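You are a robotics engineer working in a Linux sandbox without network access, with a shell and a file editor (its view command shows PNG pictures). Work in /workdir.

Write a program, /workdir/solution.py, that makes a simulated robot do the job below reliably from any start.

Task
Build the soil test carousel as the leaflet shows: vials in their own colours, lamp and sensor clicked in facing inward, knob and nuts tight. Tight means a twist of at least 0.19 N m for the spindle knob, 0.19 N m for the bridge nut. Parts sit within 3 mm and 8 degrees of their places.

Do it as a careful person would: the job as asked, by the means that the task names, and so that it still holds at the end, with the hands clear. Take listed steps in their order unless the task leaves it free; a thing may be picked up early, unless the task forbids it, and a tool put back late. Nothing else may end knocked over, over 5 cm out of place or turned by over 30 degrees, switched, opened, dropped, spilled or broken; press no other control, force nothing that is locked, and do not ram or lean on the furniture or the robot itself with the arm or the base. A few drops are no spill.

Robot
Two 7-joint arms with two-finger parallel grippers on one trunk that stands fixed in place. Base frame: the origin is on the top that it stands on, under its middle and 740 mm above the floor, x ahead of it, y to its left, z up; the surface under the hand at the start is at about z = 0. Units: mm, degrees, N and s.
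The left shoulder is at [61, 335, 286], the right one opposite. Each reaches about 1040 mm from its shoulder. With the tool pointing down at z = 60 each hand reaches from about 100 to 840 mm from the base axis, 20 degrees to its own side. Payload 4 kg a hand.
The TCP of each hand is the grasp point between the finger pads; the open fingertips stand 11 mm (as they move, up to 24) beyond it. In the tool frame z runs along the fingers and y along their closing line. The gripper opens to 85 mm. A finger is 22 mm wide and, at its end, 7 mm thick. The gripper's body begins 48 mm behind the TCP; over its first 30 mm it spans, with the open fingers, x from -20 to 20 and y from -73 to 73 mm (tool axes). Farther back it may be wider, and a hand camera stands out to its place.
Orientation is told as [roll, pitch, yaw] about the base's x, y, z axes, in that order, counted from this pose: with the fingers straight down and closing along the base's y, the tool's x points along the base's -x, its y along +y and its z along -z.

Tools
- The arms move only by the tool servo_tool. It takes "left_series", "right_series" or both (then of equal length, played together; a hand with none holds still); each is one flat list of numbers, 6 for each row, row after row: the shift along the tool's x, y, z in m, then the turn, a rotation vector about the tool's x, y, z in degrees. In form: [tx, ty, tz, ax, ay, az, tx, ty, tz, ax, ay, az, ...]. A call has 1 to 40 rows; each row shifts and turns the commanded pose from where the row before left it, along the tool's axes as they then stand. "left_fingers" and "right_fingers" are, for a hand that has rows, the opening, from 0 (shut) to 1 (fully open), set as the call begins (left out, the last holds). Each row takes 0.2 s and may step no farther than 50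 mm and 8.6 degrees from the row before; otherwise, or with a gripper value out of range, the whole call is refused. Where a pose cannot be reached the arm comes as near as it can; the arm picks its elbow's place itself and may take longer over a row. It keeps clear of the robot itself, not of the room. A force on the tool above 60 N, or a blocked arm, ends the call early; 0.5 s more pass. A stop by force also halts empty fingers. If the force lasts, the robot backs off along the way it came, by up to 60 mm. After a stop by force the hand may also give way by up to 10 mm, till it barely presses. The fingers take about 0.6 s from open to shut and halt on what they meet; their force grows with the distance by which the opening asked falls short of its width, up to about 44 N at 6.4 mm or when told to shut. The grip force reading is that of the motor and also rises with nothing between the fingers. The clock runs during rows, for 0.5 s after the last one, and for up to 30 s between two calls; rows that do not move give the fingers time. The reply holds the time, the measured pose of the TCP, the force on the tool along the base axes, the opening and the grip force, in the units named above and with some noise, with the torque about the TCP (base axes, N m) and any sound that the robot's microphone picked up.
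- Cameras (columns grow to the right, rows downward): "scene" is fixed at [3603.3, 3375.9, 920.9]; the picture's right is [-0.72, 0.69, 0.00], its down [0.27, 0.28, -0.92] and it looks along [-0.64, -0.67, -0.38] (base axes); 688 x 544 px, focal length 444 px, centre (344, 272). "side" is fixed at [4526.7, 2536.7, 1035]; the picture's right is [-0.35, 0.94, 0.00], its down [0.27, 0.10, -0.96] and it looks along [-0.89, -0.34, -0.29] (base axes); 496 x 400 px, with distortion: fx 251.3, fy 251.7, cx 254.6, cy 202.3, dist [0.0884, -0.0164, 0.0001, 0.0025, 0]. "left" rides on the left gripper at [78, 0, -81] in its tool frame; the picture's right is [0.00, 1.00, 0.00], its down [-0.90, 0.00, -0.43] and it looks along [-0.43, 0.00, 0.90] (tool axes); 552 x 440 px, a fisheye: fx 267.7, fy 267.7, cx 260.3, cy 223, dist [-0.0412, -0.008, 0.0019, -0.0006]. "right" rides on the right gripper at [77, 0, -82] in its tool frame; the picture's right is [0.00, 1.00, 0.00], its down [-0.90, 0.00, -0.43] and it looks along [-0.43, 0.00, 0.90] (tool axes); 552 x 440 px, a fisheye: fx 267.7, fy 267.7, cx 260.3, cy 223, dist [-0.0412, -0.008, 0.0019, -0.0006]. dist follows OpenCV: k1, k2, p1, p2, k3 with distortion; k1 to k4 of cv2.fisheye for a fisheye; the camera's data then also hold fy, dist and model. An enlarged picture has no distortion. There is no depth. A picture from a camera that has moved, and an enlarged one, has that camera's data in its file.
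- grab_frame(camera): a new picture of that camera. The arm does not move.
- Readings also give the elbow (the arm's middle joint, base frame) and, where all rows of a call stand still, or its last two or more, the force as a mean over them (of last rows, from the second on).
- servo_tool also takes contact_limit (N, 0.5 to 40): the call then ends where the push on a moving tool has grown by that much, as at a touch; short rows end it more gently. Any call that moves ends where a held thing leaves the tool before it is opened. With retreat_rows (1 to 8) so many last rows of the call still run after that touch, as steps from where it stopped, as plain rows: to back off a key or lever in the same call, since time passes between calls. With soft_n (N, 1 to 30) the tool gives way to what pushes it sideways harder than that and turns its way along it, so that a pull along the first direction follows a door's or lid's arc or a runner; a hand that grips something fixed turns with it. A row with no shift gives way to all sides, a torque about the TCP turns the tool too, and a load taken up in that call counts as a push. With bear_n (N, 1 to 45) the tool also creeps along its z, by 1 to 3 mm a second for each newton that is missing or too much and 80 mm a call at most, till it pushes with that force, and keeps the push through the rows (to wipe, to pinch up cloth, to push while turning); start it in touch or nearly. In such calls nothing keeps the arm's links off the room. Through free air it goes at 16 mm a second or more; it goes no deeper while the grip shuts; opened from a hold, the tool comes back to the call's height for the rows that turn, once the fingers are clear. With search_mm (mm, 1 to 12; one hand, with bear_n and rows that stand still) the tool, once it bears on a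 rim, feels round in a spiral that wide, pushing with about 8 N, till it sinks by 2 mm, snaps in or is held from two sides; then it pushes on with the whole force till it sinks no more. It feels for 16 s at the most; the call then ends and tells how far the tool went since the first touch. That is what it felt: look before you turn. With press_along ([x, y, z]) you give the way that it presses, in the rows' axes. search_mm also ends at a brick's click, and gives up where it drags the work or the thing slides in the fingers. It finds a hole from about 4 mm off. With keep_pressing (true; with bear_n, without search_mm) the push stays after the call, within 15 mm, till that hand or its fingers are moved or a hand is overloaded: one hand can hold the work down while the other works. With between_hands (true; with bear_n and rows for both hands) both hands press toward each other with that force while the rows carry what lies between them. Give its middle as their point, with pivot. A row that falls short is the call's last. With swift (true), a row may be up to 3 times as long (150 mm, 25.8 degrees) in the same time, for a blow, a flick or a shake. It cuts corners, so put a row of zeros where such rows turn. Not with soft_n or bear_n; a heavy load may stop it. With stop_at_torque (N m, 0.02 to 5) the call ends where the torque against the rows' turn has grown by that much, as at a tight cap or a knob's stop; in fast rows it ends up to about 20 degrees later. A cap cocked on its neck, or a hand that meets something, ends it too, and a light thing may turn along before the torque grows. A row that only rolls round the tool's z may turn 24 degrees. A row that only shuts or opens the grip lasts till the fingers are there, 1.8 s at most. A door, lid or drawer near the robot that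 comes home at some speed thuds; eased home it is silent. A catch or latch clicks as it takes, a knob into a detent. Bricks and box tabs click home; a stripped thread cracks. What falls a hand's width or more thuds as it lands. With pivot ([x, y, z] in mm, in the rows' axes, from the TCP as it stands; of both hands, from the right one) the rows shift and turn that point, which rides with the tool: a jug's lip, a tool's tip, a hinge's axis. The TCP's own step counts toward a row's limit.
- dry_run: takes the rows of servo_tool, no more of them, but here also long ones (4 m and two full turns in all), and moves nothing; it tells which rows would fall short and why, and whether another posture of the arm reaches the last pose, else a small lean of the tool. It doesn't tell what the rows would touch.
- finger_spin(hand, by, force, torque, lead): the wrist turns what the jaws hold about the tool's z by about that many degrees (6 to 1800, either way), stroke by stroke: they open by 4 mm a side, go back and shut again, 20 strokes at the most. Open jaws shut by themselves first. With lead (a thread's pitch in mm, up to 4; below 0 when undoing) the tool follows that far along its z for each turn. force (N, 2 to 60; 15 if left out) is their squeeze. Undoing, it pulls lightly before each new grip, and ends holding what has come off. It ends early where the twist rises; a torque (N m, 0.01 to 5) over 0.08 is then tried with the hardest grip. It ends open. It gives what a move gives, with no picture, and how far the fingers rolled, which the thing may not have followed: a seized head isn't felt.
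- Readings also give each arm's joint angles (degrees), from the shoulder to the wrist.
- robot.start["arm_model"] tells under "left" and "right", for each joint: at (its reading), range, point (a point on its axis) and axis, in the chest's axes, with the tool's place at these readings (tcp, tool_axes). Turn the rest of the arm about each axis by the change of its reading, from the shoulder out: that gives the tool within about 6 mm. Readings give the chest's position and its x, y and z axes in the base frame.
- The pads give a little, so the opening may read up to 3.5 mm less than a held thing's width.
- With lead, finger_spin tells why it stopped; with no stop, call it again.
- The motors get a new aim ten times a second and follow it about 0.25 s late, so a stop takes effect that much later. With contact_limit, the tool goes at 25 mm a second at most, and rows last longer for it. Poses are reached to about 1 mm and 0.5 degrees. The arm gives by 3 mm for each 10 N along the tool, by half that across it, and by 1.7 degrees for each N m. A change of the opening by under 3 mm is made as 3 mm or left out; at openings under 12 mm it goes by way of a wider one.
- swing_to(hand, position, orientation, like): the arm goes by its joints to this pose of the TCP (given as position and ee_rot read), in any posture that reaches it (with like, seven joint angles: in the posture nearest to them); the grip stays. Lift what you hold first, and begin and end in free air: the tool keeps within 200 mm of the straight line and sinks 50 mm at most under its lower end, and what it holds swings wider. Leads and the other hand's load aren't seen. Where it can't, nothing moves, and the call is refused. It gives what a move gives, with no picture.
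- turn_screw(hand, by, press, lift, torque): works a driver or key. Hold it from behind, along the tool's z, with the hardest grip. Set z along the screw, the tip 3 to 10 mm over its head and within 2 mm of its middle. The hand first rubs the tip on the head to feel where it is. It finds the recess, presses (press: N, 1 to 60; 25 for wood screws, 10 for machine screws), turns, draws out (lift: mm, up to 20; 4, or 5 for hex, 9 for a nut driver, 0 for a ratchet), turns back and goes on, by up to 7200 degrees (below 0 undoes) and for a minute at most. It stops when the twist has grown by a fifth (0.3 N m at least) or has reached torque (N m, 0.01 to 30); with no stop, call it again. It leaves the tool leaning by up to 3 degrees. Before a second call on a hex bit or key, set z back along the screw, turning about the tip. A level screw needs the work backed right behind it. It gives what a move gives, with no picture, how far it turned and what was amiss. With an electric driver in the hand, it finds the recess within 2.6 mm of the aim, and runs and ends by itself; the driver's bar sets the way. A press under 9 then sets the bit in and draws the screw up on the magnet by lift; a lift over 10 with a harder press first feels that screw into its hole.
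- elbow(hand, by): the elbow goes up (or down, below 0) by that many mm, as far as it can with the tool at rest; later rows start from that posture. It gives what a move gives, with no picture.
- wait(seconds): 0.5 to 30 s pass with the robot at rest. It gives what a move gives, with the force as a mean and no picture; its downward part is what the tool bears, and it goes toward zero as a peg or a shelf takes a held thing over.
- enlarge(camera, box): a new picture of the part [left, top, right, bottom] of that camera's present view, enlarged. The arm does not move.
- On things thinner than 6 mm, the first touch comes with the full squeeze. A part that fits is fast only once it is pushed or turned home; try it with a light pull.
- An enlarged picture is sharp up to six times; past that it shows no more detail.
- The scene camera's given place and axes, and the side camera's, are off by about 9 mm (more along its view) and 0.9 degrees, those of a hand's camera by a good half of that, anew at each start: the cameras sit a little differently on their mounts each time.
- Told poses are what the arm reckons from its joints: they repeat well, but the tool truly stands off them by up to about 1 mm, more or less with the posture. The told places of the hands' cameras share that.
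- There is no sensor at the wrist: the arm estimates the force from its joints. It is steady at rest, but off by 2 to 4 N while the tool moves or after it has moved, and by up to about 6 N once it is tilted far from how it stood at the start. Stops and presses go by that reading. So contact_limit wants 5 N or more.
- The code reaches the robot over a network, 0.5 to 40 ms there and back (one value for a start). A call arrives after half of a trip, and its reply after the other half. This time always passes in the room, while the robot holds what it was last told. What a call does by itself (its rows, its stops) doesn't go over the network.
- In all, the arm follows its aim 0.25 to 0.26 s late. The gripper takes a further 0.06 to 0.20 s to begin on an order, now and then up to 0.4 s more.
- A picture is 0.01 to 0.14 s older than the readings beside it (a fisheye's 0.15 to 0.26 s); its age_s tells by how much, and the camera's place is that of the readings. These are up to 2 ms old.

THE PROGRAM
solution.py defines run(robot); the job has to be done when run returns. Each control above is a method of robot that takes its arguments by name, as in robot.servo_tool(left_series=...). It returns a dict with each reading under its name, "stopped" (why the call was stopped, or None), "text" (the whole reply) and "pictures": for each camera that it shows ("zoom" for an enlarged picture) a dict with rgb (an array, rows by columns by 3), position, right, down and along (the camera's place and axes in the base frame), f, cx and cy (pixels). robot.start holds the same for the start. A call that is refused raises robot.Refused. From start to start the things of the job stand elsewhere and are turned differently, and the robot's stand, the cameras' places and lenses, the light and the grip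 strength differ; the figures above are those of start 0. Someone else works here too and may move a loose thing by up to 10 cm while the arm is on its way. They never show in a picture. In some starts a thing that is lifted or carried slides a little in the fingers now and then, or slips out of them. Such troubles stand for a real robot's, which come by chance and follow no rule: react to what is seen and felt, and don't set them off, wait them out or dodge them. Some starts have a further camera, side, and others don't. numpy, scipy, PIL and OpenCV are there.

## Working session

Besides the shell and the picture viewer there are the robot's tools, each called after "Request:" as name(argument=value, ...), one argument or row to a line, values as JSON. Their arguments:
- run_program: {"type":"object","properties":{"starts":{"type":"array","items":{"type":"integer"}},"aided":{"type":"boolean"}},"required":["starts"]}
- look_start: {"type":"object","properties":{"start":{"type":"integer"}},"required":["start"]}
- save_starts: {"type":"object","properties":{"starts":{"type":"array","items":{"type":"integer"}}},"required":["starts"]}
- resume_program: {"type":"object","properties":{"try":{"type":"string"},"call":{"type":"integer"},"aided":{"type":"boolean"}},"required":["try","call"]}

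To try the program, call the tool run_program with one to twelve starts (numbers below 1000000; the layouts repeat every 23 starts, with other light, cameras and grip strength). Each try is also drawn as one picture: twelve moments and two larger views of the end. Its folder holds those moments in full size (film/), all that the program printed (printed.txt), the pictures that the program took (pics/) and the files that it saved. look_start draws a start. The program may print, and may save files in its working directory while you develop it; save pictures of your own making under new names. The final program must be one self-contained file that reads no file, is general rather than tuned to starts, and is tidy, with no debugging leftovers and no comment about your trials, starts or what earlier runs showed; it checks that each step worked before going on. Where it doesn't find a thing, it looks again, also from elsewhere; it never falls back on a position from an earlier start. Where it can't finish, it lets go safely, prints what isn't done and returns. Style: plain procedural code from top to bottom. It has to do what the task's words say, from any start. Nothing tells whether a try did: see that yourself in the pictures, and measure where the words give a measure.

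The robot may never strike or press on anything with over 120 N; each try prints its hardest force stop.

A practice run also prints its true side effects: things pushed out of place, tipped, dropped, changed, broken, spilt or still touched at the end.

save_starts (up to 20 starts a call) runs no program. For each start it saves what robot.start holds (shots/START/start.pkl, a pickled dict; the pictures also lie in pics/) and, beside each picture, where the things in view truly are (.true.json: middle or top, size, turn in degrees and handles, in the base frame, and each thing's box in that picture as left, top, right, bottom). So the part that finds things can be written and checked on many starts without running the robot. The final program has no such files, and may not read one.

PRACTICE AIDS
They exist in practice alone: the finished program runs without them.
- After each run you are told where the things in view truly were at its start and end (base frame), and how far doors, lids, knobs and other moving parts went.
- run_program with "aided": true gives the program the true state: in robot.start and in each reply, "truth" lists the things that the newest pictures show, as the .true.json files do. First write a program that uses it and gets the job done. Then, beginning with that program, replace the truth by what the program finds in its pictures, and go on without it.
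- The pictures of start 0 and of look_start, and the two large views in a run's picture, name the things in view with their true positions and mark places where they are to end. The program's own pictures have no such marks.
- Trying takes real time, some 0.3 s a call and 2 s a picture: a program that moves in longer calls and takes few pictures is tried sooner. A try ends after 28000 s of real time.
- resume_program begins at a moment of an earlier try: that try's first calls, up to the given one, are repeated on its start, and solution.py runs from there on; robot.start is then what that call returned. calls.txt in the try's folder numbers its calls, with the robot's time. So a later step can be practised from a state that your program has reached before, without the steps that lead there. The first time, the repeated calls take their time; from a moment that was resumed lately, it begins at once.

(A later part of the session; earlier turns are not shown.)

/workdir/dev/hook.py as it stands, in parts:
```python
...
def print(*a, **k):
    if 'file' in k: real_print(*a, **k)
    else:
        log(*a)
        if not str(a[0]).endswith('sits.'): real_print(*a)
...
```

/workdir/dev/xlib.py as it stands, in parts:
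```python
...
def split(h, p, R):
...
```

Request:
run_program(
  starts=[234,235,237,238,240,241],
)

```text
start 234: the program ran to its end; ended at 2010 s after 917 calls; force stops 0; side effects: none; picture: runs/027_start234/film.png
truly, at the start (base frame, mm): spindle bearing middle [715.0, 14.0, 17.0], turned -43.0 degrees; vial carousel middle [744.0, -171.0, 35.0], turned -165.0 degrees; red vial middle [475.0, 259.0, 37.0], turned -152.0 degrees; orange vial middle [503.0, 37.0, 37.0], turned -8.0 degrees; yellow vial middle [619.0, 32.0, 37.0], turned -161.0 degrees; green vial middle [662.0, 208.0, 37.0], turned -125.0 degrees; blue vial middle [561.0, 274.0, 26.0], turned -34.0 degrees; purple vial middle [453.0, 34.0, 37.0], turned -27.0 degrees; long spacer middle [500.0, -415.0, 52.0], turned 90.0 degrees; long spacer middle [500.0, 215.0, 52.0], turned 90.0 degrees; funnel bridge middle [575.0, 128.0, 29.0], turned 90.0 degrees; feed funnel middle [674.0, 276.0, 26.0], turned 22.0 degrees; spindle knob middle [751.0, -277.0, 23.0], turned 161.0 degrees; test lamp middle [648.0, -504.0, 15.0], turned 174.0 degrees; colour sensor middle [683.0, 95.0, 37.0], turned 180.0 degrees; bridge nut middle [733.0, -359.0, 23.0], turned 2.0 degrees
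truly, at the end (base frame, mm): spindle bearing middle [589.0, -100.0, 32.0], turned 141.0 degrees; vial carousel middle [589.0, -100.0, 62.0], turned 88.0 degrees; red vial middle [551.0, -99.0, 68.0], turned -52.0 degrees; orange vial middle [571.0, -66.0, 68.0], turned 23.0 degrees; yellow vial middle [609.0, -67.0, 68.0], turned 36.0 degrees; green vial middle [629.0, -101.0, 68.0], turned -139.0 degrees; blue vial middle [608.0, -135.0, 68.0], turned -44.0 degrees; purple vial middle [569.0, -133.0, 68.0], turned -61.0 degrees; long spacer middle [550.0, -174.0, 66.0], turned 120.0 degrees; long spacer middle [551.0, -26.0, 66.0], turned 115.0 degrees; funnel bridge middle [550.0, -99.0, 111.0], turned 90.0 degrees; feed funnel middle [550.0, -99.0, 125.0], turned -79.0 degrees; spindle knob middle [589.0, -100.0, 98.0], turned 110.0 degrees; test lamp middle [615.0, -175.0, 53.0], turned 90.0 degrees; colour sensor middle [615.0, -24.0, 53.0], turned 90.0 degrees; bridge nut middle [550.0, -174.0, 127.0], turned -27.0 degrees
The bearing sits.
The carousel sits.
The knob sits.
The green vial sits.
The yellow vial sits.
The orange vial sits.
The red vial sits.
The purple vial sits.
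The blue vial sits.
The lamp sits.
The sensor sits.
The spacer 1 sits.
The spacer 2 sits.
The bridge sits.
The nut 1 sits.
The nut 2 sits.
The funnel sits.
The carousel is built.

start 235: the program ran to its end; ended at 2105 s after 980 calls; force stops 0; side effects: none; picture: runs/027_start235/film.png
truly, at the start (base frame, mm): spindle bearing middle [674.0, 27.0, 12.0], turned 168.0 degrees; vial carousel middle [425.0, -235.0, 35.0], turned 115.0 degrees; red vial middle [348.0, 252.0, 37.0], turned -37.0 degrees; orange vial middle [607.0, 343.0, 9.0], turned -178.0 degrees; yellow vial middle [693.0, 139.0, 9.0], turned -91.0 degrees; green vial middle [513.0, 151.0, 37.0], turned -117.0 degrees; blue vial middle [434.0, 231.0, 37.0], turned 99.0 degrees; purple vial middle [373.0, 201.0, 37.0], turned 136.0 degrees; long spacer middle [400.0, -365.0, 52.0], turned 90.0 degrees; long spacer middle [400.0, 265.0, 52.0], turned 90.0 degrees; funnel bridge middle [475.0, 178.0, 29.0], turned 90.0 degrees; feed funnel middle [462.0, 359.0, 26.0], turned -23.0 degrees; spindle knob middle [438.0, -360.0, 23.0], turned -168.0 degrees; test lamp middle [490.0, -366.0, 26.0], turned 3.0 degrees; colour sensor middle [372.0, 329.0, 15.0], turned 90.0 degrees; bridge nut middle [558.0, -321.0, 23.0], turned 48.0 degrees
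truly, at the end (base frame, mm): spindle bearing middle [488.0, -50.0, 32.0], turned 83.0 degrees; vial carousel middle [488.0, -50.0, 62.0], turned 89.0 degrees; red vial middle [450.0, -49.0, 68.0], turned -46.0 degrees; orange vial middle [470.0, -15.0, 68.0], turned -137.0 degrees; yellow vial middle [508.0, -17.0, 68.0], turned 105.0 degrees; green vial middle [528.0, -51.0, 68.0], turned -116.0 degrees; blue vial middle [507.0, -83.0, 68.0], turned 82.0 degrees; purple vial middle [469.0, -83.0, 68.0], turned 157.0 degrees; long spacer middle [449.0, -124.0, 66.0], turned -145.0 degrees; long spacer middle [448.0, 24.0, 66.0], turned 160.0 degrees; funnel bridge middle [449.0, -49.0, 111.0], turned 90.0 degrees; feed funnel middle [450.0, -49.0, 125.0], turned -71.0 degrees; spindle knob middle [488.0, -50.0, 98.0], turned -127.0 degrees; test lamp middle [514.0, -125.0, 53.0], turned 90.0 degrees; colour sensor middle [514.0, 26.0, 53.0], turned 90.0 degrees; bridge nut middle [449.0, -124.0, 127.0], turned 144.0 degrees
The bearing sits.
The carousel sits.
The knob sits.
The green vial sits.
The red vial sits.
The purple vial sits.
The blue vial sits.
The orange vial sits.
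The yellow vial sits.
The lamp sits.
The sensor sits.
The spacer 1 sits.
The spacer 2 sits.
The bridge sits.
The nut 1 sits.
The nut 2 sits.
The funnel sits.
The carousel is built.

start 237: the program ran to its end; ended at 2194 s after 1017 calls; force stops 0; side effects: none; picture: runs/027_start237/film.png
truly, at the start (base frame, mm): vial carousel middle [525.0, -385.0, 35.0], turned 115.0 degrees; red vial middle [658.0, 121.0, 37.0], turned 44.0 degrees; orange vial middle [795.0, -9.0, 9.0], turned -86.0 degrees; yellow vial middle [532.0, 76.0, 37.0], turned 29.0 degrees; green vial middle [565.0, 205.0, 26.0], turned 167.0 degrees; blue vial middle [507.0, 229.0, 9.0], turned -14.0 degrees; purple vial middle [467.0, 89.0, 37.0], turned 137.0 degrees; long spacer middle [500.0, -515.0, 52.0], turned 90.0 degrees; long spacer middle [500.0, 115.0, 52.0], turned 90.0 degrees; funnel bridge middle [575.0, 28.0, 29.0], turned 90.0 degrees; feed funnel middle [465.0, -53.0, 37.0], turned -5.0 degrees; spindle knob middle [659.0, -395.0, 23.0], turned -82.0 degrees; test lamp middle [692.0, -591.0, 15.0], turned -74.0 degrees; colour sensor middle [673.0, 182.0, 14.0], turned -53.0 degrees; bridge nut middle [656.0, -491.0, 23.0], turned -170.0 degrees; bridge nut middle [479.0, 185.0, 13.0], turned -68.0 degrees
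truly, at the end (base frame, mm): vial carousel middle [589.0, -200.0, 62.0], turned 89.0 degrees; red vial middle [550.0, -200.0, 68.0], turned 76.0 degrees; orange vial middle [570.0, -165.0, 68.0], turned -158.0 degrees; yellow vial middle [609.0, -166.0, 68.0], turned 145.0 degrees; green vial middle [628.0, -200.0, 68.0], turned 108.0 degrees; blue vial middle [609.0, -234.0, 68.0], turned 71.0 degrees; purple vial middle [569.0, -233.0, 68.0], turned -168.0 degrees; long spacer middle [549.0, -274.0, 66.0], turned -127.0 degrees; long spacer middle [549.0, -126.0, 66.0], turned 152.0 degrees; funnel bridge middle [550.0, -199.0, 111.0], turned -90.0 degrees; feed funnel middle [550.0, -200.0, 125.0], turned 117.0 degrees; spindle knob middle [588.0, -200.0, 98.0], turned 152.0 degrees; test lamp middle [614.0, -275.0, 53.0], turned 90.0 degrees; colour sensor middle [614.0, -124.0, 53.0], turned 90.0 degrees; bridge nut middle [549.0, -274.0, 127.0], turned 147.0 degrees; bridge nut middle [549.0, -126.0, 127.0], turned 161.0 degrees
The bearing sits.
The carousel sits.
The knob sits.
The green vial sits.
The yellow vial sits.
The red vial sits.
The purple vial sits.
The blue vial sits.
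The orange vial sits.
The lamp sits.
The sensor sits.
The spacer 1 sits.
The spacer 2 sits.
The bridge sits.
The nut 1 sits.
The nut 2 sits.
The funnel sits.
The carousel is built.

start 238: the program ran to its end; ended at 2062 s after 939 calls; force stops 0; side effects: none; picture: runs/027_start238/film.png
truly, at the start (base frame, mm): spindle bearing middle [496.0, 163.0, 17.0], turned -44.0 degrees; vial carousel middle [596.0, -204.0, 35.0], turned 105.0 degrees; red vial middle [151.0, 187.0, 26.0], turned -2.0 degrees; orange vial middle [423.0, 190.0, 37.0], turned 146.0 degrees; yellow vial middle [286.0, 348.0, 26.0], turned 154.0 degrees; green vial middle [335.0, 370.0, 26.0], turned -172.0 degrees; blue vial middle [465.0, 251.0, 37.0], turned 71.0 degrees; purple vial middle [182.0, 108.0, 37.0], turned -10.0 degrees; long spacer middle [647.0, -294.0, 52.0], turned 135.0 degrees; long spacer middle [202.0, 152.0, 52.0], turned 135.0 degrees; funnel bridge middle [316.0, 143.0, 29.0], turned 135.0 degrees; feed funnel middle [250.0, 76.0, 37.0], turned -68.0 degrees; spindle knob middle [649.0, -44.0, 23.0], turned 69.0 degrees; test lamp middle [752.0, -287.0, 15.0], turned -35.0 degrees; colour sensor middle [428.0, 341.0, 15.0], turned 72.0 degrees; bridge nut middle [713.0, -108.0, 23.0], turned -168.0 degrees
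truly, at the end (base frame, mm): spindle bearing middle [487.0, -9.0, 32.0], turned 65.0 degrees; vial carousel middle [487.0, -8.0, 62.0], turned 133.0 degrees; red vial middle [459.0, -36.0, 68.0], turned -104.0 degrees; orange vial middle [450.0, 3.0, 68.0], turned -112.0 degrees; yellow vial middle [478.0, 30.0, 68.0], turned 100.0 degrees; green vial middle [515.0, 19.0, 68.0], turned 167.0 degrees; blue vial middle [525.0, -19.0, 68.0], turned 179.0 degrees; purple vial middle [497.0, -46.0, 68.0], turned 79.0 degrees; long spacer middle [511.0, -88.0, 66.0], turned 177.0 degrees; long spacer middle [408.0, 17.0, 66.0], turned 159.0 degrees; funnel bridge middle [460.0, -36.0, 111.0], turned 135.0 degrees; feed funnel middle [460.0, -36.0, 125.0], turned -139.0 degrees; spindle knob middle [487.0, -9.0, 98.0], turned -65.0 degrees; test lamp middle [558.0, -44.0, 53.0], turned 135.0 degrees; colour sensor middle [452.0, 63.0, 53.0], turned 135.0 degrees; bridge nut middle [511.0, -89.0, 127.0], turned 111.0 degrees
The bearing sits.
The carousel sits.
The knob sits.
The green vial sits.
The yellow vial sits.
The orange vial sits.
The purple vial sits.
The blue vial sits.
The red vial sits.
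The lamp sits.
The sensor sits.
The spacer 1 sits.
The spacer 2 sits.
The bridge sits.
The nut 1 sits.
The nut 2 sits.
The funnel sits.
The carousel is built.

start 240: the program ran to its end; ended at 2408 s after 1223 calls; force stops 0; side effects: none; picture: runs/027_start240/film.png
truly, at the start (base frame, mm): spindle bearing middle [513.0, 69.0, 17.0], turned -112.0 degrees; vial carousel middle [715.0, 119.0, 35.0], turned -176.0 degrees; red vial middle [343.0, 127.0, 37.0], turned -70.0 degrees; orange vial middle [223.0, 345.0, 37.0], turned 101.0 degrees; yellow vial middle [247.0, 68.0, 37.0], turned -1.0 degrees; green vial middle [144.0, 387.0, 9.0], turned -174.0 degrees; blue vial middle [107.0, 152.0, 26.0], turned 172.0 degrees; purple vial middle [145.0, 176.0, 37.0], turned 34.0 degrees; long spacer middle [815.0, 100.0, 52.0], turned -180.0 degrees; long spacer middle [185.0, 100.0, 52.0], turned -180.0 degrees; funnel bridge middle [272.0, 175.0, 29.0], turned -180.0 degrees; feed funnel middle [133.0, 63.0, 26.0], turned 1.0 degrees; spindle knob middle [792.0, 369.0, 12.0], turned 52.0 degrees; test lamp middle [883.0, 207.0, 15.0], turned -102.0 degrees; colour sensor middle [102.0, 234.0, 13.0], turned 24.0 degrees; bridge nut middle [900.0, 347.0, 12.0], turned 167.0 degrees
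truly, at the end (base frame, mm): spindle bearing middle [499.0, 186.0, 32.0], turned 36.0 degrees; vial carousel middle [499.0, 186.0, 62.0], turned 179.0 degrees; red vial middle [499.0, 147.0, 68.0], turned -9.0 degrees; orange vial middle [466.0, 168.0, 68.0], turned -65.0 degrees; yellow vial middle [466.0, 207.0, 68.0], turned -31.0 degrees; green vial middle [501.0, 225.0, 68.0], turned 166.0 degrees; blue vial middle [534.0, 205.0, 68.0], turned -113.0 degrees; purple vial middle [533.0, 166.0, 68.0], turned 64.0 degrees; long spacer middle [572.0, 146.0, 66.0], turned -147.0 degrees; long spacer middle [424.0, 147.0, 66.0], turned 53.0 degrees; funnel bridge middle [500.0, 147.0, 111.0], turned 180.0 degrees; feed funnel middle [500.0, 147.0, 125.0], turned 14.0 degrees; spindle knob middle [499.0, 186.0, 98.0], turned 32.0 degrees; test lamp middle [575.0, 211.0, 53.0], turned 180.0 degrees; colour sensor middle [424.0, 212.0, 53.0], turned 180.0 degrees; bridge nut middle [573.0, 146.0, 127.0], turned 166.0 degrees
The bearing sits.
The carousel sits.
The knob sits.
The yellow vial sits.
The red vial sits.
The purple vial sits.
The blue vial sits.
The orange vial sits.
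The green vial sits.
The lamp sits.
The sensor sits.
The spacer 1 sits.
The spacer 2 sits.
The bridge sits.
The nut 1 sits.
The nut 2 sits.
The funnel sits.
The carousel is built.

start 241: the program ran to its end; ended at 1949 s after 920 calls; force stops 0; side effects: none; picture: runs/027_start241/film.png
truly, at the start (base frame, mm): spindle bearing middle [693.0, -204.0, 17.0], turned 95.0 degrees; vial carousel middle [525.0, -385.0, 35.0], turned 115.0 degrees; red vial middle [739.0, 180.0, 26.0], turned 164.0 degrees; orange vial middle [461.0, 21.0, 37.0], turned -111.0 degrees; yellow vial middle [505.0, 77.0, 37.0], turned -72.0 degrees; green vial middle [747.0, 70.0, 37.0], turned 178.0 degrees; blue vial middle [786.0, -36.0, 9.0], turned -90.0 degrees; purple vial middle [622.0, 68.0, 37.0], turned -27.0 degrees; long spacer middle [500.0, -515.0, 52.0], turned 90.0 degrees; long spacer middle [500.0, 115.0, 52.0], turned 90.0 degrees; funnel bridge middle [575.0, 28.0, 29.0], turned 90.0 degrees; feed funnel middle [610.0, 199.0, 26.0], turned 143.0 degrees; spindle knob middle [728.0, -265.0, 23.0], turned 124.0 degrees; test lamp middle [736.0, -603.0, 15.0], turned 155.0 degrees; colour sensor middle [676.0, 121.0, 25.0], turned -162.0 degrees; bridge nut middle [584.0, -553.0, 23.0], turned 104.0 degrees
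truly, at the end (base frame, mm): spindle bearing middle [588.0, -200.0, 32.0], turned 30.0 degrees; vial carousel middle [589.0, -200.0, 62.0], turned 89.0 degrees; red vial middle [550.0, -200.0, 68.0], turned 155.0 degrees; orange vial middle [570.0, -166.0, 68.0], turned -108.0 degrees; yellow vial middle [609.0, -166.0, 68.0], turned -110.0 degrees; green vial middle [627.0, -201.0, 68.0], turned 146.0 degrees; blue vial middle [607.0, -234.0, 68.0], turned -87.0 degrees; purple vial middle [568.0, -233.0, 68.0], turned 5.0 degrees; long spacer middle [549.0, -274.0, 66.0], turned 63.0 degrees; long spacer middle [549.0, -127.0, 66.0], turned 66.0 degrees; funnel bridge middle [549.0, -200.0, 111.0], turned 90.0 degrees; feed funnel middle [549.0, -199.0, 125.0], turned 57.0 degrees; spindle knob middle [588.0, -200.0, 98.0], turned 14.0 degrees; test lamp middle [614.0, -276.0, 53.0], turned 90.0 degrees; colour sensor middle [614.0, -125.0, 53.0], turned 90.0 degrees; bridge nut middle [549.0, -274.0, 127.0], turned 135.0 degrees
The bearing sits.
The carousel sits.
The knob sits.
The yellow vial sits.
The orange vial sits.
The purple vial sits.
The red vial sits.
The green vial sits.
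The blue vial sits.
The lamp sits.
The sensor sits.
The spacer 1 sits.
The spacer 2 sits.
The bridge sits.
The nut 1 sits.
The nut 2 sits.
The funnel sits.
The carousel is built.
```

```bash
cd /workdir && md5sum solution.py && cat > dev/fin2.py <<'E'
import sys,glob,os,cv2,numpy as np
cols=[]
for d in sys.argv[1:]:
    F=sorted(glob.glob(d+'/pics/*_zoom.png'),key=lambda f:int(os.path.basename(f).split('_')[0]))
    c=np.vstack([cv2.resize(cv2.imread(f),(330,330)) for f in F[-3:]])
    cv2.putText(c,d.split('start')[1],(4,22),0,.8,(0,255,255),2); cols.append(c)
cv2.imwrite('/workdir/pics/m.png',np.hstack(cols))
E
python dev/fin2.py runs/027_start*; python - <<'E'
import glob,os,cv2,numpy as np
F=sorted(glob.glob('/workdir/runs/027_start240/pics/*_zoom.png'),key=lambda f:int(os.path.basename(f).split('_')[0])); print(len(F),len(glob.glob('/workdir/runs/027_start241/pics/*_zoom.png')))
ims=[]
for f in F[62:]:
    i=cv2.resize(cv2.imread(f),(110,110),interpolation=cv2.INTER_AREA); cv2.putText(i,os.path.basename(f).split('_')[0],(1,10),0,.35,(0,255,255),1); ims.append(i)
ims+=[0*ims[0]]*(-len(ims)%18)
cv2.imwrite('/workdir/pics/n.png',np.vstack([np.hstack(ims[k:k+18]) for k in range(0,len(ims),18)]))
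E
```

```text
795270711fc2a7641cce5922019b0779  solution.py
221 177
```

View /workdir/pics/m.png

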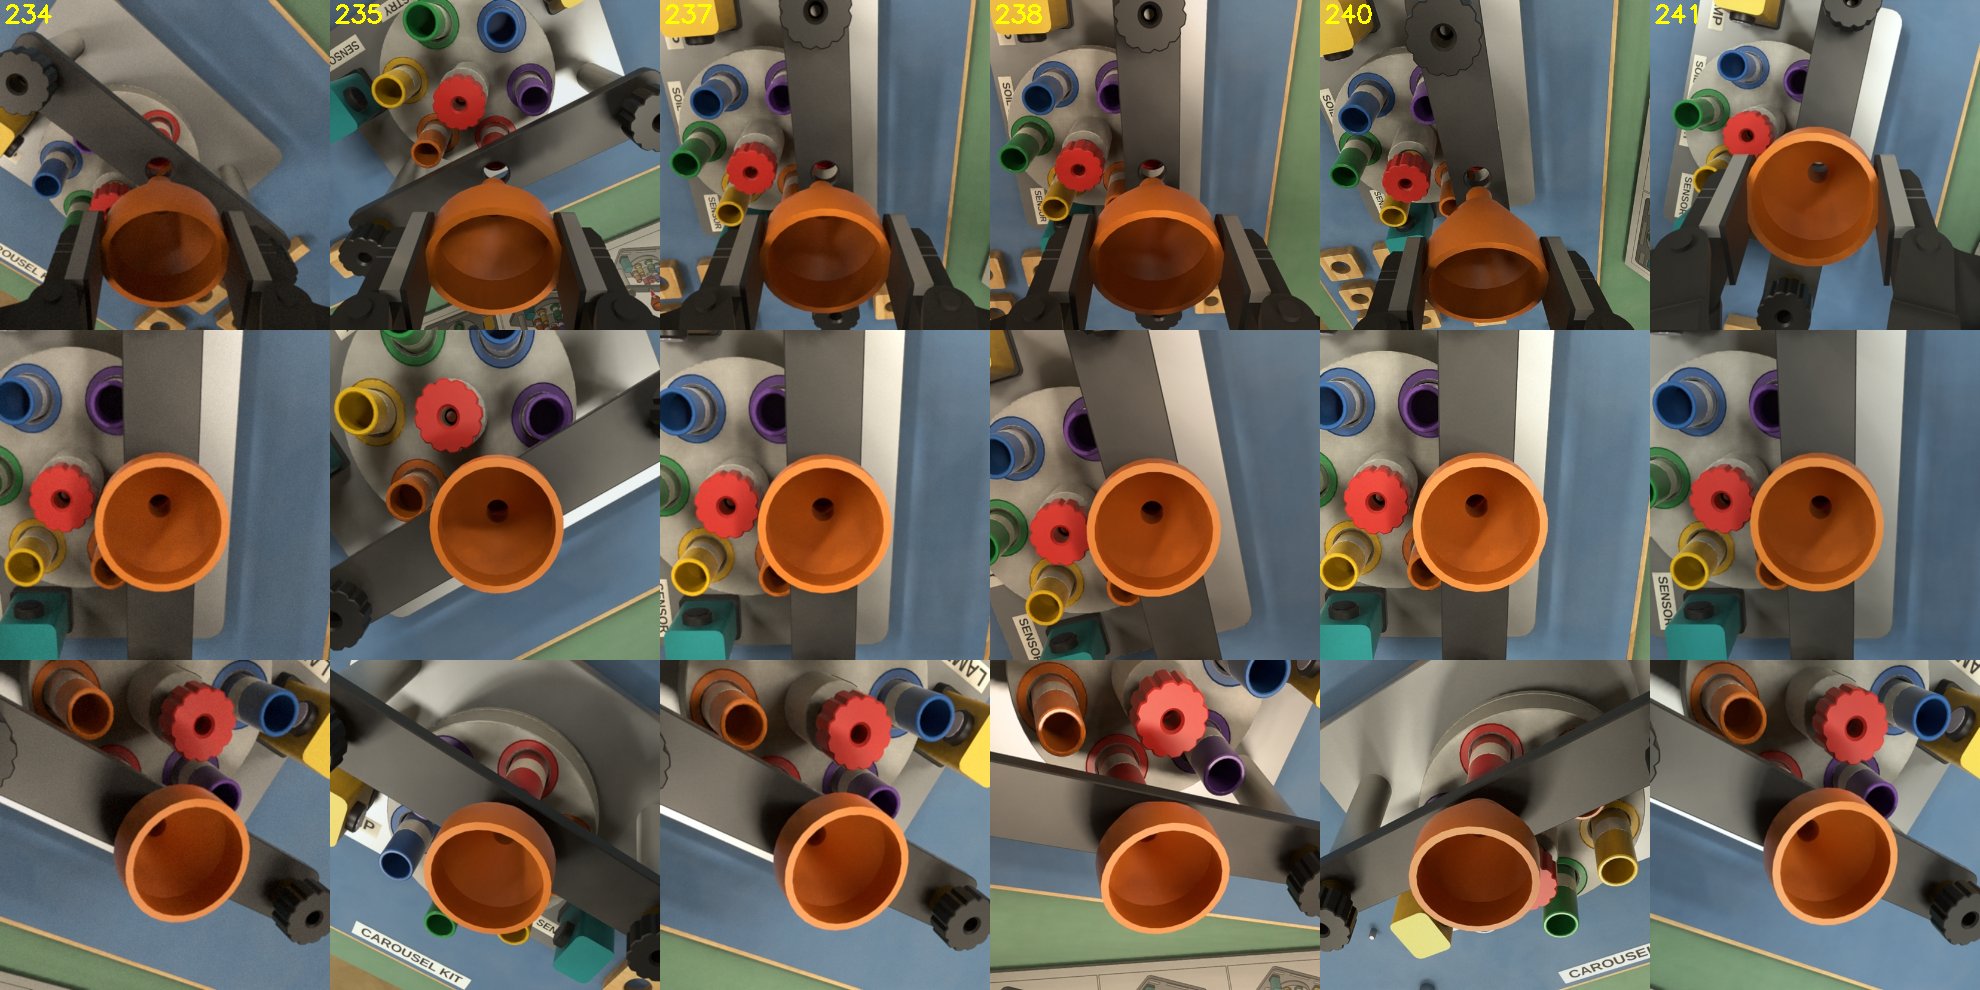

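View /workdir/pics/n.png

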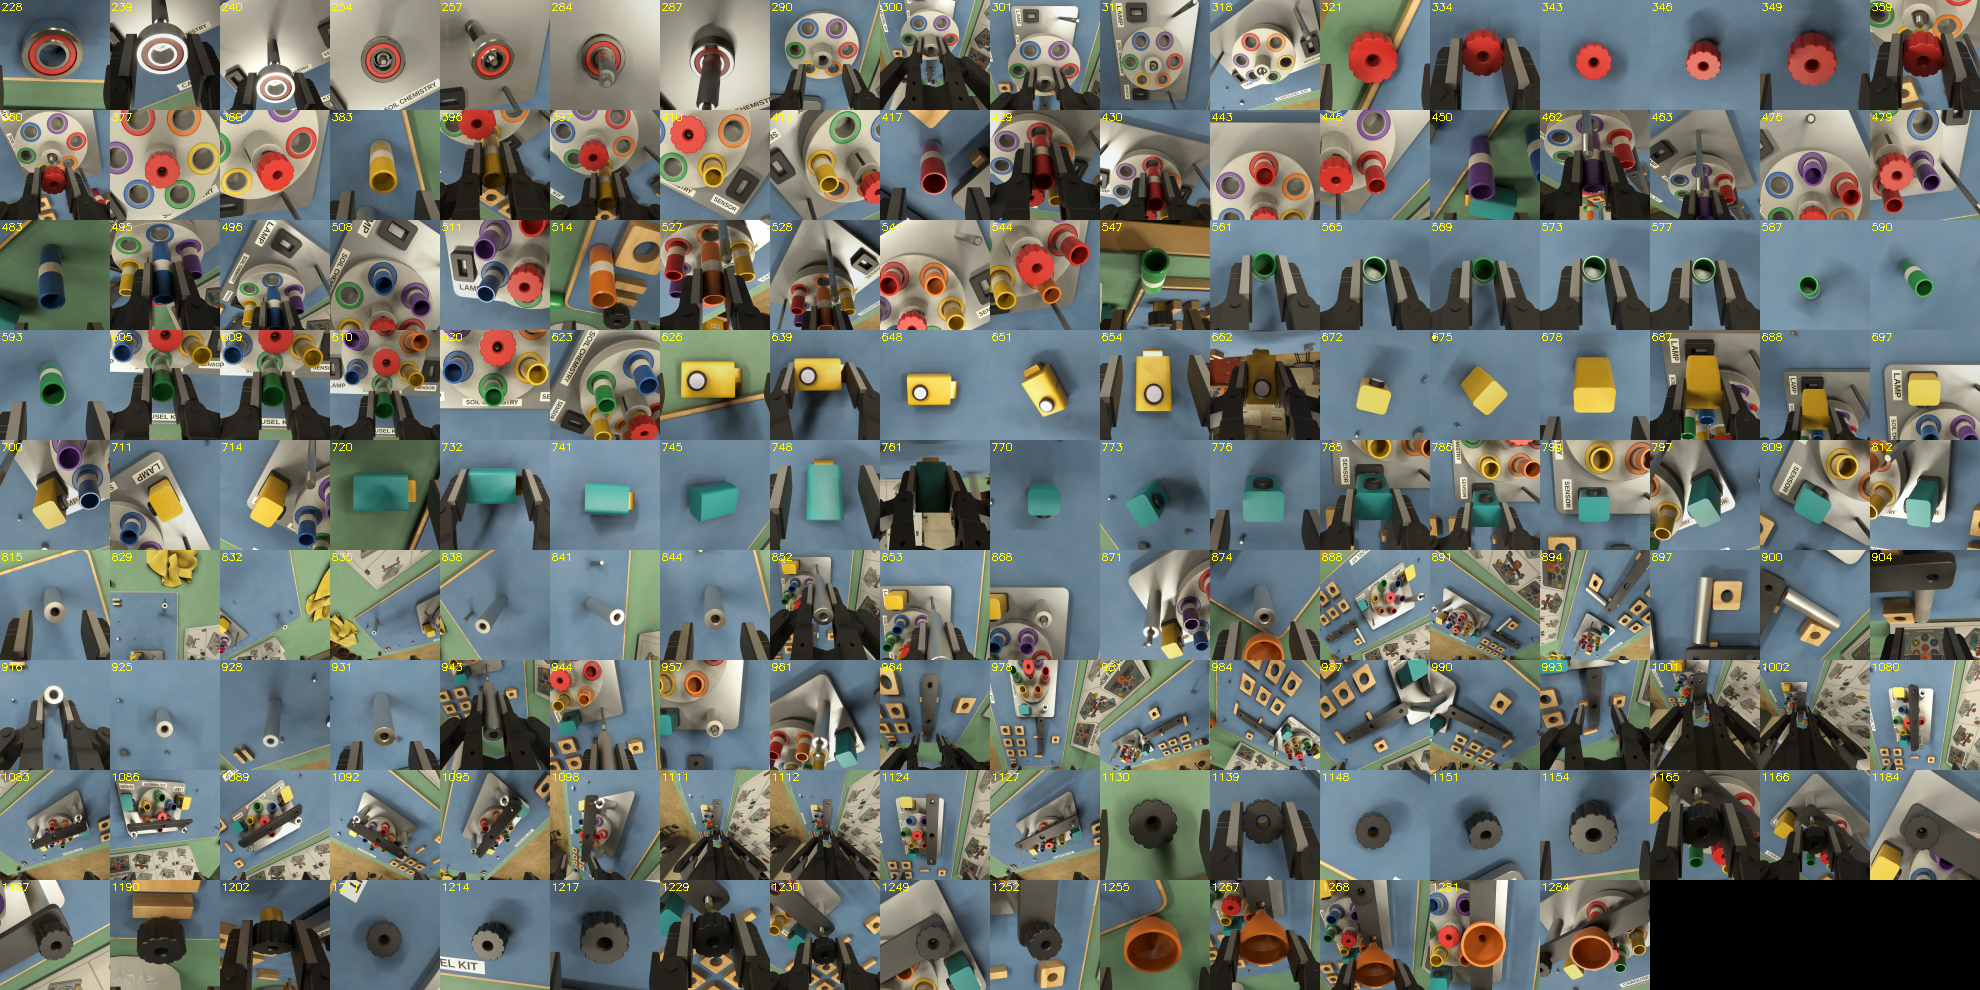

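```bash
cd /workdir; md5sum solution.py final_027.py; cat src/p*.py | md5sum; wc -l solution.py; ls runs | tail -15; free -g; df -h /workdir | tail -1
```

```text
795270711fc2a7641cce5922019b0779  solution.py
795270711fc2a7641cce5922019b0779  final_027.py
795270711fc2a7641cce5922019b0779  -
1913 solution.py
024_start91
024_start95
025_start91
026_start101
026_start114
026_start92
026_start93
026_start94
026_start98
027_start234
027_start235
027_start237
027_start238
027_start240
027_start241
               total        used        free      shared  buff/cache   available
Mem:               3           0           3           0           0           3
Swap:              0           0           0
/dev/vda        252G   10G   72G  13% /
```

Request:
run_program(
  starts=[472,473,474,475,477,478],
)

```text
start 472: the program ran to its end; ended at 1840 s after 806 calls; force stops 0; side effects: none; picture: runs/028_start472/film.png
truly, at the start (base frame, mm): spindle bearing middle [708.0, -312.0, 17.0], turned -61.0 degrees; vial carousel middle [475.0, -335.0, 35.0], turned 115.0 degrees; red vial middle [576.0, 78.0, 37.0], turned -95.0 degrees; orange vial middle [674.0, 227.0, 26.0], turned -105.0 degrees; yellow vial middle [611.0, 235.0, 26.0], turned 163.0 degrees; green vial middle [487.0, 146.0, 37.0], turned 72.0 degrees; blue vial middle [709.0, 30.0, 37.0], turned 176.0 degrees; purple vial middle [482.0, 222.0, 26.0], turned 54.0 degrees; long spacer middle [450.0, -465.0, 52.0], turned 90.0 degrees; long spacer middle [450.0, 165.0, 52.0], turned 90.0 degrees; funnel bridge middle [525.0, 78.0, 29.0], turned 90.0 degrees; feed funnel middle [422.0, 101.0, 37.0], turned -153.0 degrees; spindle knob middle [683.0, -126.0, 23.0], turned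 -49.0 degrees; test lamp middle [675.0, -538.0, 15.0], turned 92.0 degrees; colour sensor middle [700.0, 117.0, 24.0], turned -88.0 degrees; bridge nut middle [573.0, -466.0, 23.0], turned -45.0 degrees
truly, at the end (base frame, mm): spindle bearing middle [538.0, -150.0, 32.0], turned -140.0 degrees; vial carousel middle [539.0, -150.0, 62.0], turned 89.0 degrees; red vial middle [500.0, -149.0, 68.0], turned 34.0 degrees; orange vial middle [520.0, -117.0, 68.0], turned -46.0 degrees; yellow vial middle [559.0, -117.0, 68.0], turned 136.0 degrees; green vial middle [578.0, -151.0, 68.0], turned 97.0 degrees; blue vial middle [558.0, -185.0, 68.0], turned 103.0 degrees; purple vial middle [519.0, -184.0, 68.0], turned 9.0 degrees; long spacer middle [500.0, -224.0, 66.0], turned -115.0 degrees; long spacer middle [499.0, -77.0, 66.0], turned 112.0 degrees; funnel bridge middle [499.0, -150.0, 111.0], turned 90.0 degrees; feed funnel middle [500.0, -150.0, 125.0], turned -28.0 degrees; spindle knob middle [538.0, -150.0, 98.0], turned -101.0 degrees; test lamp middle [564.0, -226.0, 53.0], turned 90.0 degrees; colour sensor middle [564.0, -75.0, 53.0], turned 89.0 degrees; bridge nut middle [499.0, -224.0, 127.0], turned -78.0 degrees
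The bearing sits.
The carousel sits.
The knob sits.
The green vial sits.
The yellow vial sits.
The orange vial sits.
The red vial sits.
The purple vial sits.
The blue vial sits.
The lamp sits.
The sensor sits.
The spacer 1 sits.
The spacer 2 sits.
The bridge sits.
The nut 1 sits.
The nut 2 sits.
The funnel sits.
The carousel is built.

start 473: the program ran to its end; ended at 2160 s after 1004 calls; force stops 0; side effects: none; picture: runs/028_start473/film.png
truly, at the start (base frame, mm): spindle bearing middle [404.0, 336.0, 17.0], turned 120.0 degrees; vial carousel middle [685.0, 125.0, 35.0], turned -155.0 degrees; red vial middle [141.0, 209.0, 37.0], turned 129.0 degrees; orange vial middle [356.0, 116.0, 37.0], turned -17.0 degrees; yellow vial middle [114.0, 256.0, 9.0], turned 90.0 degrees; green vial middle [248.0, 357.0, 37.0], turned -66.0 degrees; blue vial middle [96.0, 231.0, 26.0], turned 93.0 degrees; purple vial middle [319.0, 341.0, 37.0], turned 135.0 degrees; long spacer middle [815.0, 100.0, 52.0], turned -180.0 degrees; long spacer middle [185.0, 100.0, 52.0], turned -180.0 degrees; funnel bridge middle [272.0, 175.0, 29.0], turned -180.0 degrees; feed funnel middle [262.0, 83.0, 26.0], turned 38.0 degrees; spindle knob middle [708.0, 373.0, 12.0], turned -168.0 degrees; test lamp middle [909.0, 260.0, 15.0], turned 25.0 degrees; colour sensor middle [170.0, 59.0, 24.0], turned 162.0 degrees; bridge nut middle [859.0, 245.0, 23.0], turned 164.0 degrees
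truly, at the end (base frame, mm): spindle bearing middle [501.0, 188.0, 32.0], turned 149.0 degrees; vial carousel middle [501.0, 188.0, 62.0], turned 179.0 degrees; red vial middle [500.0, 149.0, 68.0], turned 93.0 degrees; orange vial middle [467.0, 170.0, 68.0], turned 152.0 degrees; yellow vial middle [468.0, 208.0, 68.0], turned -137.0 degrees; green vial middle [502.0, 227.0, 68.0], turned -48.0 degrees; blue vial middle [534.0, 207.0, 68.0], turned -15.0 degrees; purple vial middle [535.0, 168.0, 68.0], turned -165.0 degrees; long spacer middle [575.0, 148.0, 66.0], turned -88.0 degrees; long spacer middle [427.0, 149.0, 66.0], turned -134.0 degrees; funnel bridge middle [501.0, 148.0, 111.0], turned 180.0 degrees; feed funnel middle [501.0, 148.0, 125.0], turned 64.0 degrees; spindle knob middle [501.0, 188.0, 98.0], turned 173.0 degrees; test lamp middle [576.0, 214.0, 53.0], turned -180.0 degrees; colour sensor middle [425.0, 214.0, 53.0], turned -180.0 degrees; bridge nut middle [575.0, 149.0, 127.0], turned -105.0 degrees
The bearing sits.
The carousel sits.
The knob sits.
The green vial sits.
The orange vial sits.
The purple vial sits.
The red vial sits.
The blue vial sits.
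The yellow vial sits.
The lamp sits.
The sensor sits.
The spacer 2 sits.
The spacer 1 sits.
The bridge sits.
The nut 1 sits.
The nut 2 sits.
The funnel sits.
The carousel is built.

start 474: the program ran to its end; ended at 1866 s after 866 calls; force stops 0; side effects: none; picture: runs/028_start474/film.png
truly, at the start (base frame, mm): spindle bearing middle [711.0, -263.0, 17.0], turned -136.0 degrees; vial carousel middle [525.0, -385.0, 35.0], turned 115.0 degrees; red vial middle [461.0, -8.0, 37.0], turned 161.0 degrees; orange vial middle [686.0, 58.0, 37.0], turned 7.0 degrees; yellow vial middle [588.0, 157.0, 37.0], turned -106.0 degrees; green vial middle [689.0, 197.0, 26.0], turned 63.0 degrees; blue vial middle [513.0, -41.0, 37.0], turned -64.0 degrees; purple vial middle [491.0, 68.0, 37.0], turned 63.0 degrees; long spacer middle [500.0, -515.0, 52.0], turned 90.0 degrees; long spacer middle [500.0, 115.0, 52.0], turned 90.0 degrees; funnel bridge middle [575.0, 28.0, 29.0], turned 90.0 degrees; feed funnel middle [512.0, 181.0, 26.0], turned -17.0 degrees; spindle knob middle [758.0, -397.0, 23.0], turned 10.0 degrees; test lamp middle [682.0, -432.0, 26.0], turned -144.0 degrees; colour sensor middle [747.0, 114.0, 25.0], turned -154.0 degrees; bridge nut middle [594.0, -527.0, 23.0], turned -34.0 degrees
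truly, at the end (base frame, mm): spindle bearing middle [588.0, -200.0, 32.0], turned -120.0 degrees; vial carousel middle [589.0, -200.0, 62.0], turned 88.0 degrees; red vial middle [550.0, -199.0, 68.0], turned 104.0 degrees; orange vial middle [571.0, -166.0, 68.0], turned -89.0 degrees; yellow vial middle [610.0, -167.0, 68.0], turned 158.0 degrees; green vial middle [628.0, -201.0, 68.0], turned 127.0 degrees; blue vial middle [608.0, -235.0, 68.0], turned 144.0 degrees; purple vial middle [568.0, -232.0, 68.0], turned 67.0 degrees; long spacer middle [549.0, -274.0, 66.0], turned 160.0 degrees; long spacer middle [550.0, -126.0, 66.0], turned 27.0 degrees; funnel bridge middle [549.0, -199.0, 111.0], turned -90.0 degrees; feed funnel middle [549.0, -198.0, 125.0], turned 16.0 degrees; spindle knob middle [588.0, -200.0, 98.0], turned 37.0 degrees; test lamp middle [614.0, -276.0, 53.0], turned 90.0 degrees; colour sensor middle [615.0, -125.0, 53.0], turned 89.0 degrees; bridge nut middle [549.0, -274.0, 127.0], turned -118.0 degrees
The bearing sits.
The carousel sits.
The knob sits.
The yellow vial sits.
The orange vial sits.
The red vial sits.
The purple vial sits.
The blue vial sits.
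The green vial sits.
The lamp sits.
The sensor sits.
The spacer 1 sits.
The spacer 2 sits.
The bridge sits.
The nut 1 sits.
The nut 2 sits.
The funnel sits.
The carousel is built.

start 475: the program ran to its end; ended at 2255 s after 1100 calls; force stops 0; side effects: none; picture: runs/028_start475/film.png
truly, at the start (base frame, mm): spindle bearing middle [468.0, -260.0, 17.0], turned 178.0 degrees; vial carousel middle [525.0, -385.0, 35.0], turned 115.0 degrees; red vial middle [671.0, 91.0, 37.0], turned -5.0 degrees; orange vial middle [529.0, 199.0, 9.0], turned -180.0 degrees; yellow vial middle [798.0, 75.0, 9.0], turned 88.0 degrees; green vial middle [721.0, 196.0, 26.0], turned -51.0 degrees; blue vial middle [533.0, 131.0, 37.0], turned -102.0 degrees; purple vial middle [622.0, -18.0, 37.0], turned 29.0 degrees; long spacer middle [500.0, -515.0, 52.0], turned 90.0 degrees; long spacer middle [500.0, 115.0, 52.0], turned 90.0 degrees; funnel bridge middle [575.0, 28.0, 29.0], turned 90.0 degrees; feed funnel middle [743.0, -46.0, 37.0], turned 115.0 degrees; spindle knob middle [698.0, -294.0, 23.0], turned -167.0 degrees; test lamp middle [612.0, -505.0, 26.0], turned -123.0 degrees; colour sensor middle [680.0, 163.0, 20.0], turned 90.0 degrees; bridge nut middle [697.0, -552.0, 23.0], turned 121.0 degrees
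truly, at the end (base frame, mm): spindle bearing middle [588.0, -200.0, 32.0], turned 61.0 degrees; vial carousel middle [589.0, -200.0, 62.0], turned 88.0 degrees; red vial middle [550.0, -199.0, 68.0], turned -7.0 degrees; orange vial middle [571.0, -167.0, 68.0], turned 13.0 degrees; yellow vial middle [610.0, -167.0, 68.0], turned 159.0 degrees; green vial middle [629.0, -201.0, 68.0], turned -121.0 degrees; blue vial middle [608.0, -235.0, 68.0], turned -158.0 degrees; purple vial middle [568.0, -233.0, 68.0], turned 32.0 degrees; long spacer middle [549.0, -275.0, 66.0], turned 95.0 degrees; long spacer middle [549.0, -127.0, 66.0], turned 83.0 degrees; funnel bridge middle [550.0, -200.0, 111.0], turned -90.0 degrees; feed funnel middle [550.0, -200.0, 125.0], turned 30.0 degrees; spindle knob middle [588.0, -200.0, 98.0], turned 154.0 degrees; test lamp middle [614.0, -276.0, 53.0], turned 90.0 degrees; colour sensor middle [615.0, -125.0, 53.0], turned 90.0 degrees; bridge nut middle [549.0, -274.0, 127.0], turned -42.0 degrees
The bearing sits.
The carousel sits.
The knob sits.
The red vial sits.
The purple vial sits.
The blue vial sits.
The green vial sits.
The orange vial sits.
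The yellow vial sits.
The lamp sits.
The sensor sits.
The spacer 1 sits.
The spacer 2 sits.
The bridge sits.
The nut 1 sits.
The nut 2 sits.
The funnel sits.
The carousel is built.

start 477: the program ran to its end; ended at 1965 s after 886 calls; force stops 0; side effects: none; picture: runs/028_start477/film.png
truly, at the start (base frame, mm): spindle bearing middle [726.0, -86.0, 11.0], turned -147.0 degrees; vial carousel middle [481.0, -353.0, 35.0], turned -26.0 degrees; red vial middle [484.0, 111.0, 37.0], turned -5.0 degrees; orange vial middle [457.0, 238.0, 26.0], turned 56.0 degrees; yellow vial middle [696.0, 119.0, 37.0], turned 29.0 degrees; green vial middle [572.0, 239.0, 26.0], turned 9.0 degrees; blue vial middle [685.0, 28.0, 37.0], turned 92.0 degrees; purple vial middle [402.0, 243.0, 9.0], turned 1.0 degrees; long spacer middle [450.0, -465.0, 52.0], turned 90.0 degrees; long spacer middle [450.0, 165.0, 52.0], turned 90.0 degrees; funnel bridge middle [525.0, 78.0, 29.0], turned 90.0 degrees; feed funnel middle [445.0, 40.0, 39.0], turned 90.0 degrees; spindle knob middle [690.0, -282.0, 23.0], turned -57.0 degrees; test lamp middle [721.0, -502.0, 23.0], turned 0.0 degrees; colour sensor middle [581.0, 152.0, 26.0], turned -136.0 degrees; bridge nut middle [522.0, -500.0, 23.0], turned 118.0 degrees
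truly, at the end (base frame, mm): spindle bearing middle [539.0, -150.0, 32.0], turned 127.0 degrees; vial carousel middle [539.0, -150.0, 62.0], turned 89.0 degrees; red vial middle [499.0, -150.0, 68.0], turned -86.0 degrees; orange vial middle [521.0, -116.0, 68.0], turned -57.0 degrees; yellow vial middle [559.0, -117.0, 68.0], turned -20.0 degrees; green vial middle [578.0, -151.0, 68.0], turned 103.0 degrees; blue vial middle [558.0, -185.0, 68.0], turned 87.0 degrees; purple vial middle [519.0, -183.0, 68.0], turned 55.0 degrees; long spacer middle [499.0, -224.0, 66.0], turned 141.0 degrees; long spacer middle [500.0, -76.0, 66.0], turned -122.0 degrees; funnel bridge middle [500.0, -150.0, 111.0], turned -90.0 degrees; feed funnel middle [501.0, -150.0, 125.0], turned 90.0 degrees; spindle knob middle [539.0, -150.0, 98.0], turned 176.0 degrees; test lamp middle [565.0, -225.0, 53.0], turned 90.0 degrees; colour sensor middle [565.0, -74.0, 53.0], turned 90.0 degrees; bridge nut middle [500.0, -224.0, 127.0], turned 170.0 degrees
The bearing sits.
The carousel sits.
The knob sits.
The green vial sits.
The yellow vial sits.
The orange vial sits.
The red vial sits.
The blue vial sits.
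The purple vial sits.
The lamp sits.
The sensor sits.
The spacer 1 sits.
The spacer 2 sits.
The bridge sits.
The nut 1 sits.
The nut 2 sits.
The funnel sits.
The carousel is built.

start 478: the program ran to its end; ended at 1958 s after 899 calls; force stops 0; side effects: none; picture: runs/028_start478/film.png
truly, at the start (base frame, mm): spindle bearing middle [777.0, -516.0, 11.0], turned -128.0 degrees; vial carousel middle [525.0, -385.0, 35.0], turned 115.0 degrees; red vial middle [616.0, -12.0, 37.0], turned -68.0 degrees; orange vial middle [470.0, -46.0, 37.0], turned -5.0 degrees; yellow vial middle [685.0, 101.0, 37.0], turned 178.0 degrees; green vial middle [442.0, 52.0, 37.0], turned 38.0 degrees; blue vial middle [679.0, 148.0, 37.0], turned -50.0 degrees; purple vial middle [758.0, 37.0, 37.0], turned 70.0 degrees; long spacer middle [500.0, -515.0, 52.0], turned 90.0 degrees; long spacer middle [500.0, 115.0, 52.0], turned 90.0 degrees; funnel bridge middle [575.0, 28.0, 29.0], turned 90.0 degrees; feed funnel middle [528.0, 169.0, 26.0], turned -19.0 degrees; spindle knob middle [726.0, -238.0, 23.0], turned -52.0 degrees; test lamp middle [615.0, -531.0, 26.0], turned -178.0 degrees; colour sensor middle [789.0, -40.0, 15.0], turned -18.0 degrees; bridge nut middle [696.0, -559.0, 23.0], turned -43.0 degrees
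truly, at the end (base frame, mm): spindle bearing middle [588.0, -200.0, 32.0], turned 146.0 degrees; vial carousel middle [589.0, -200.0, 62.0], turned 89.0 degrees; red vial middle [550.0, -200.0, 68.0], turned -81.0 degrees; orange vial middle [570.0, -166.0, 68.0], turned 177.0 degrees; yellow vial middle [608.0, -167.0, 68.0], turned 56.0 degrees; green vial middle [628.0, -200.0, 68.0], turned -6.0 degrees; blue vial middle [608.0, -234.0, 68.0], turned 19.0 degrees; purple vial middle [569.0, -234.0, 68.0], turned 119.0 degrees; long spacer middle [550.0, -274.0, 66.0], turned -99.0 degrees; long spacer middle [550.0, -126.0, 66.0], turned -111.0 degrees; funnel bridge middle [550.0, -200.0, 111.0], turned 90.0 degrees; feed funnel middle [550.0, -200.0, 125.0], turned 132.0 degrees; spindle knob middle [588.0, -200.0, 98.0], turned 138.0 degrees; test lamp middle [614.0, -276.0, 53.0], turned 90.0 degrees; colour sensor middle [615.0, -125.0, 53.0], turned 90.0 degrees; bridge nut middle [549.0, -274.0, 127.0], turned 134.0 degrees
The bearing sits.
The carousel sits.
The knob sits.
The green vial sits.
The yellow vial sits.
The orange vial sits.
The red vial sits.
The blue vial sits.
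The purple vial sits.
The lamp sits.
The sensor sits.
The spacer 1 sits.
The spacer 2 sits.
The bridge sits.
The nut 1 sits.
The nut 2 sits.
The funnel sits.
The carousel is built.
```

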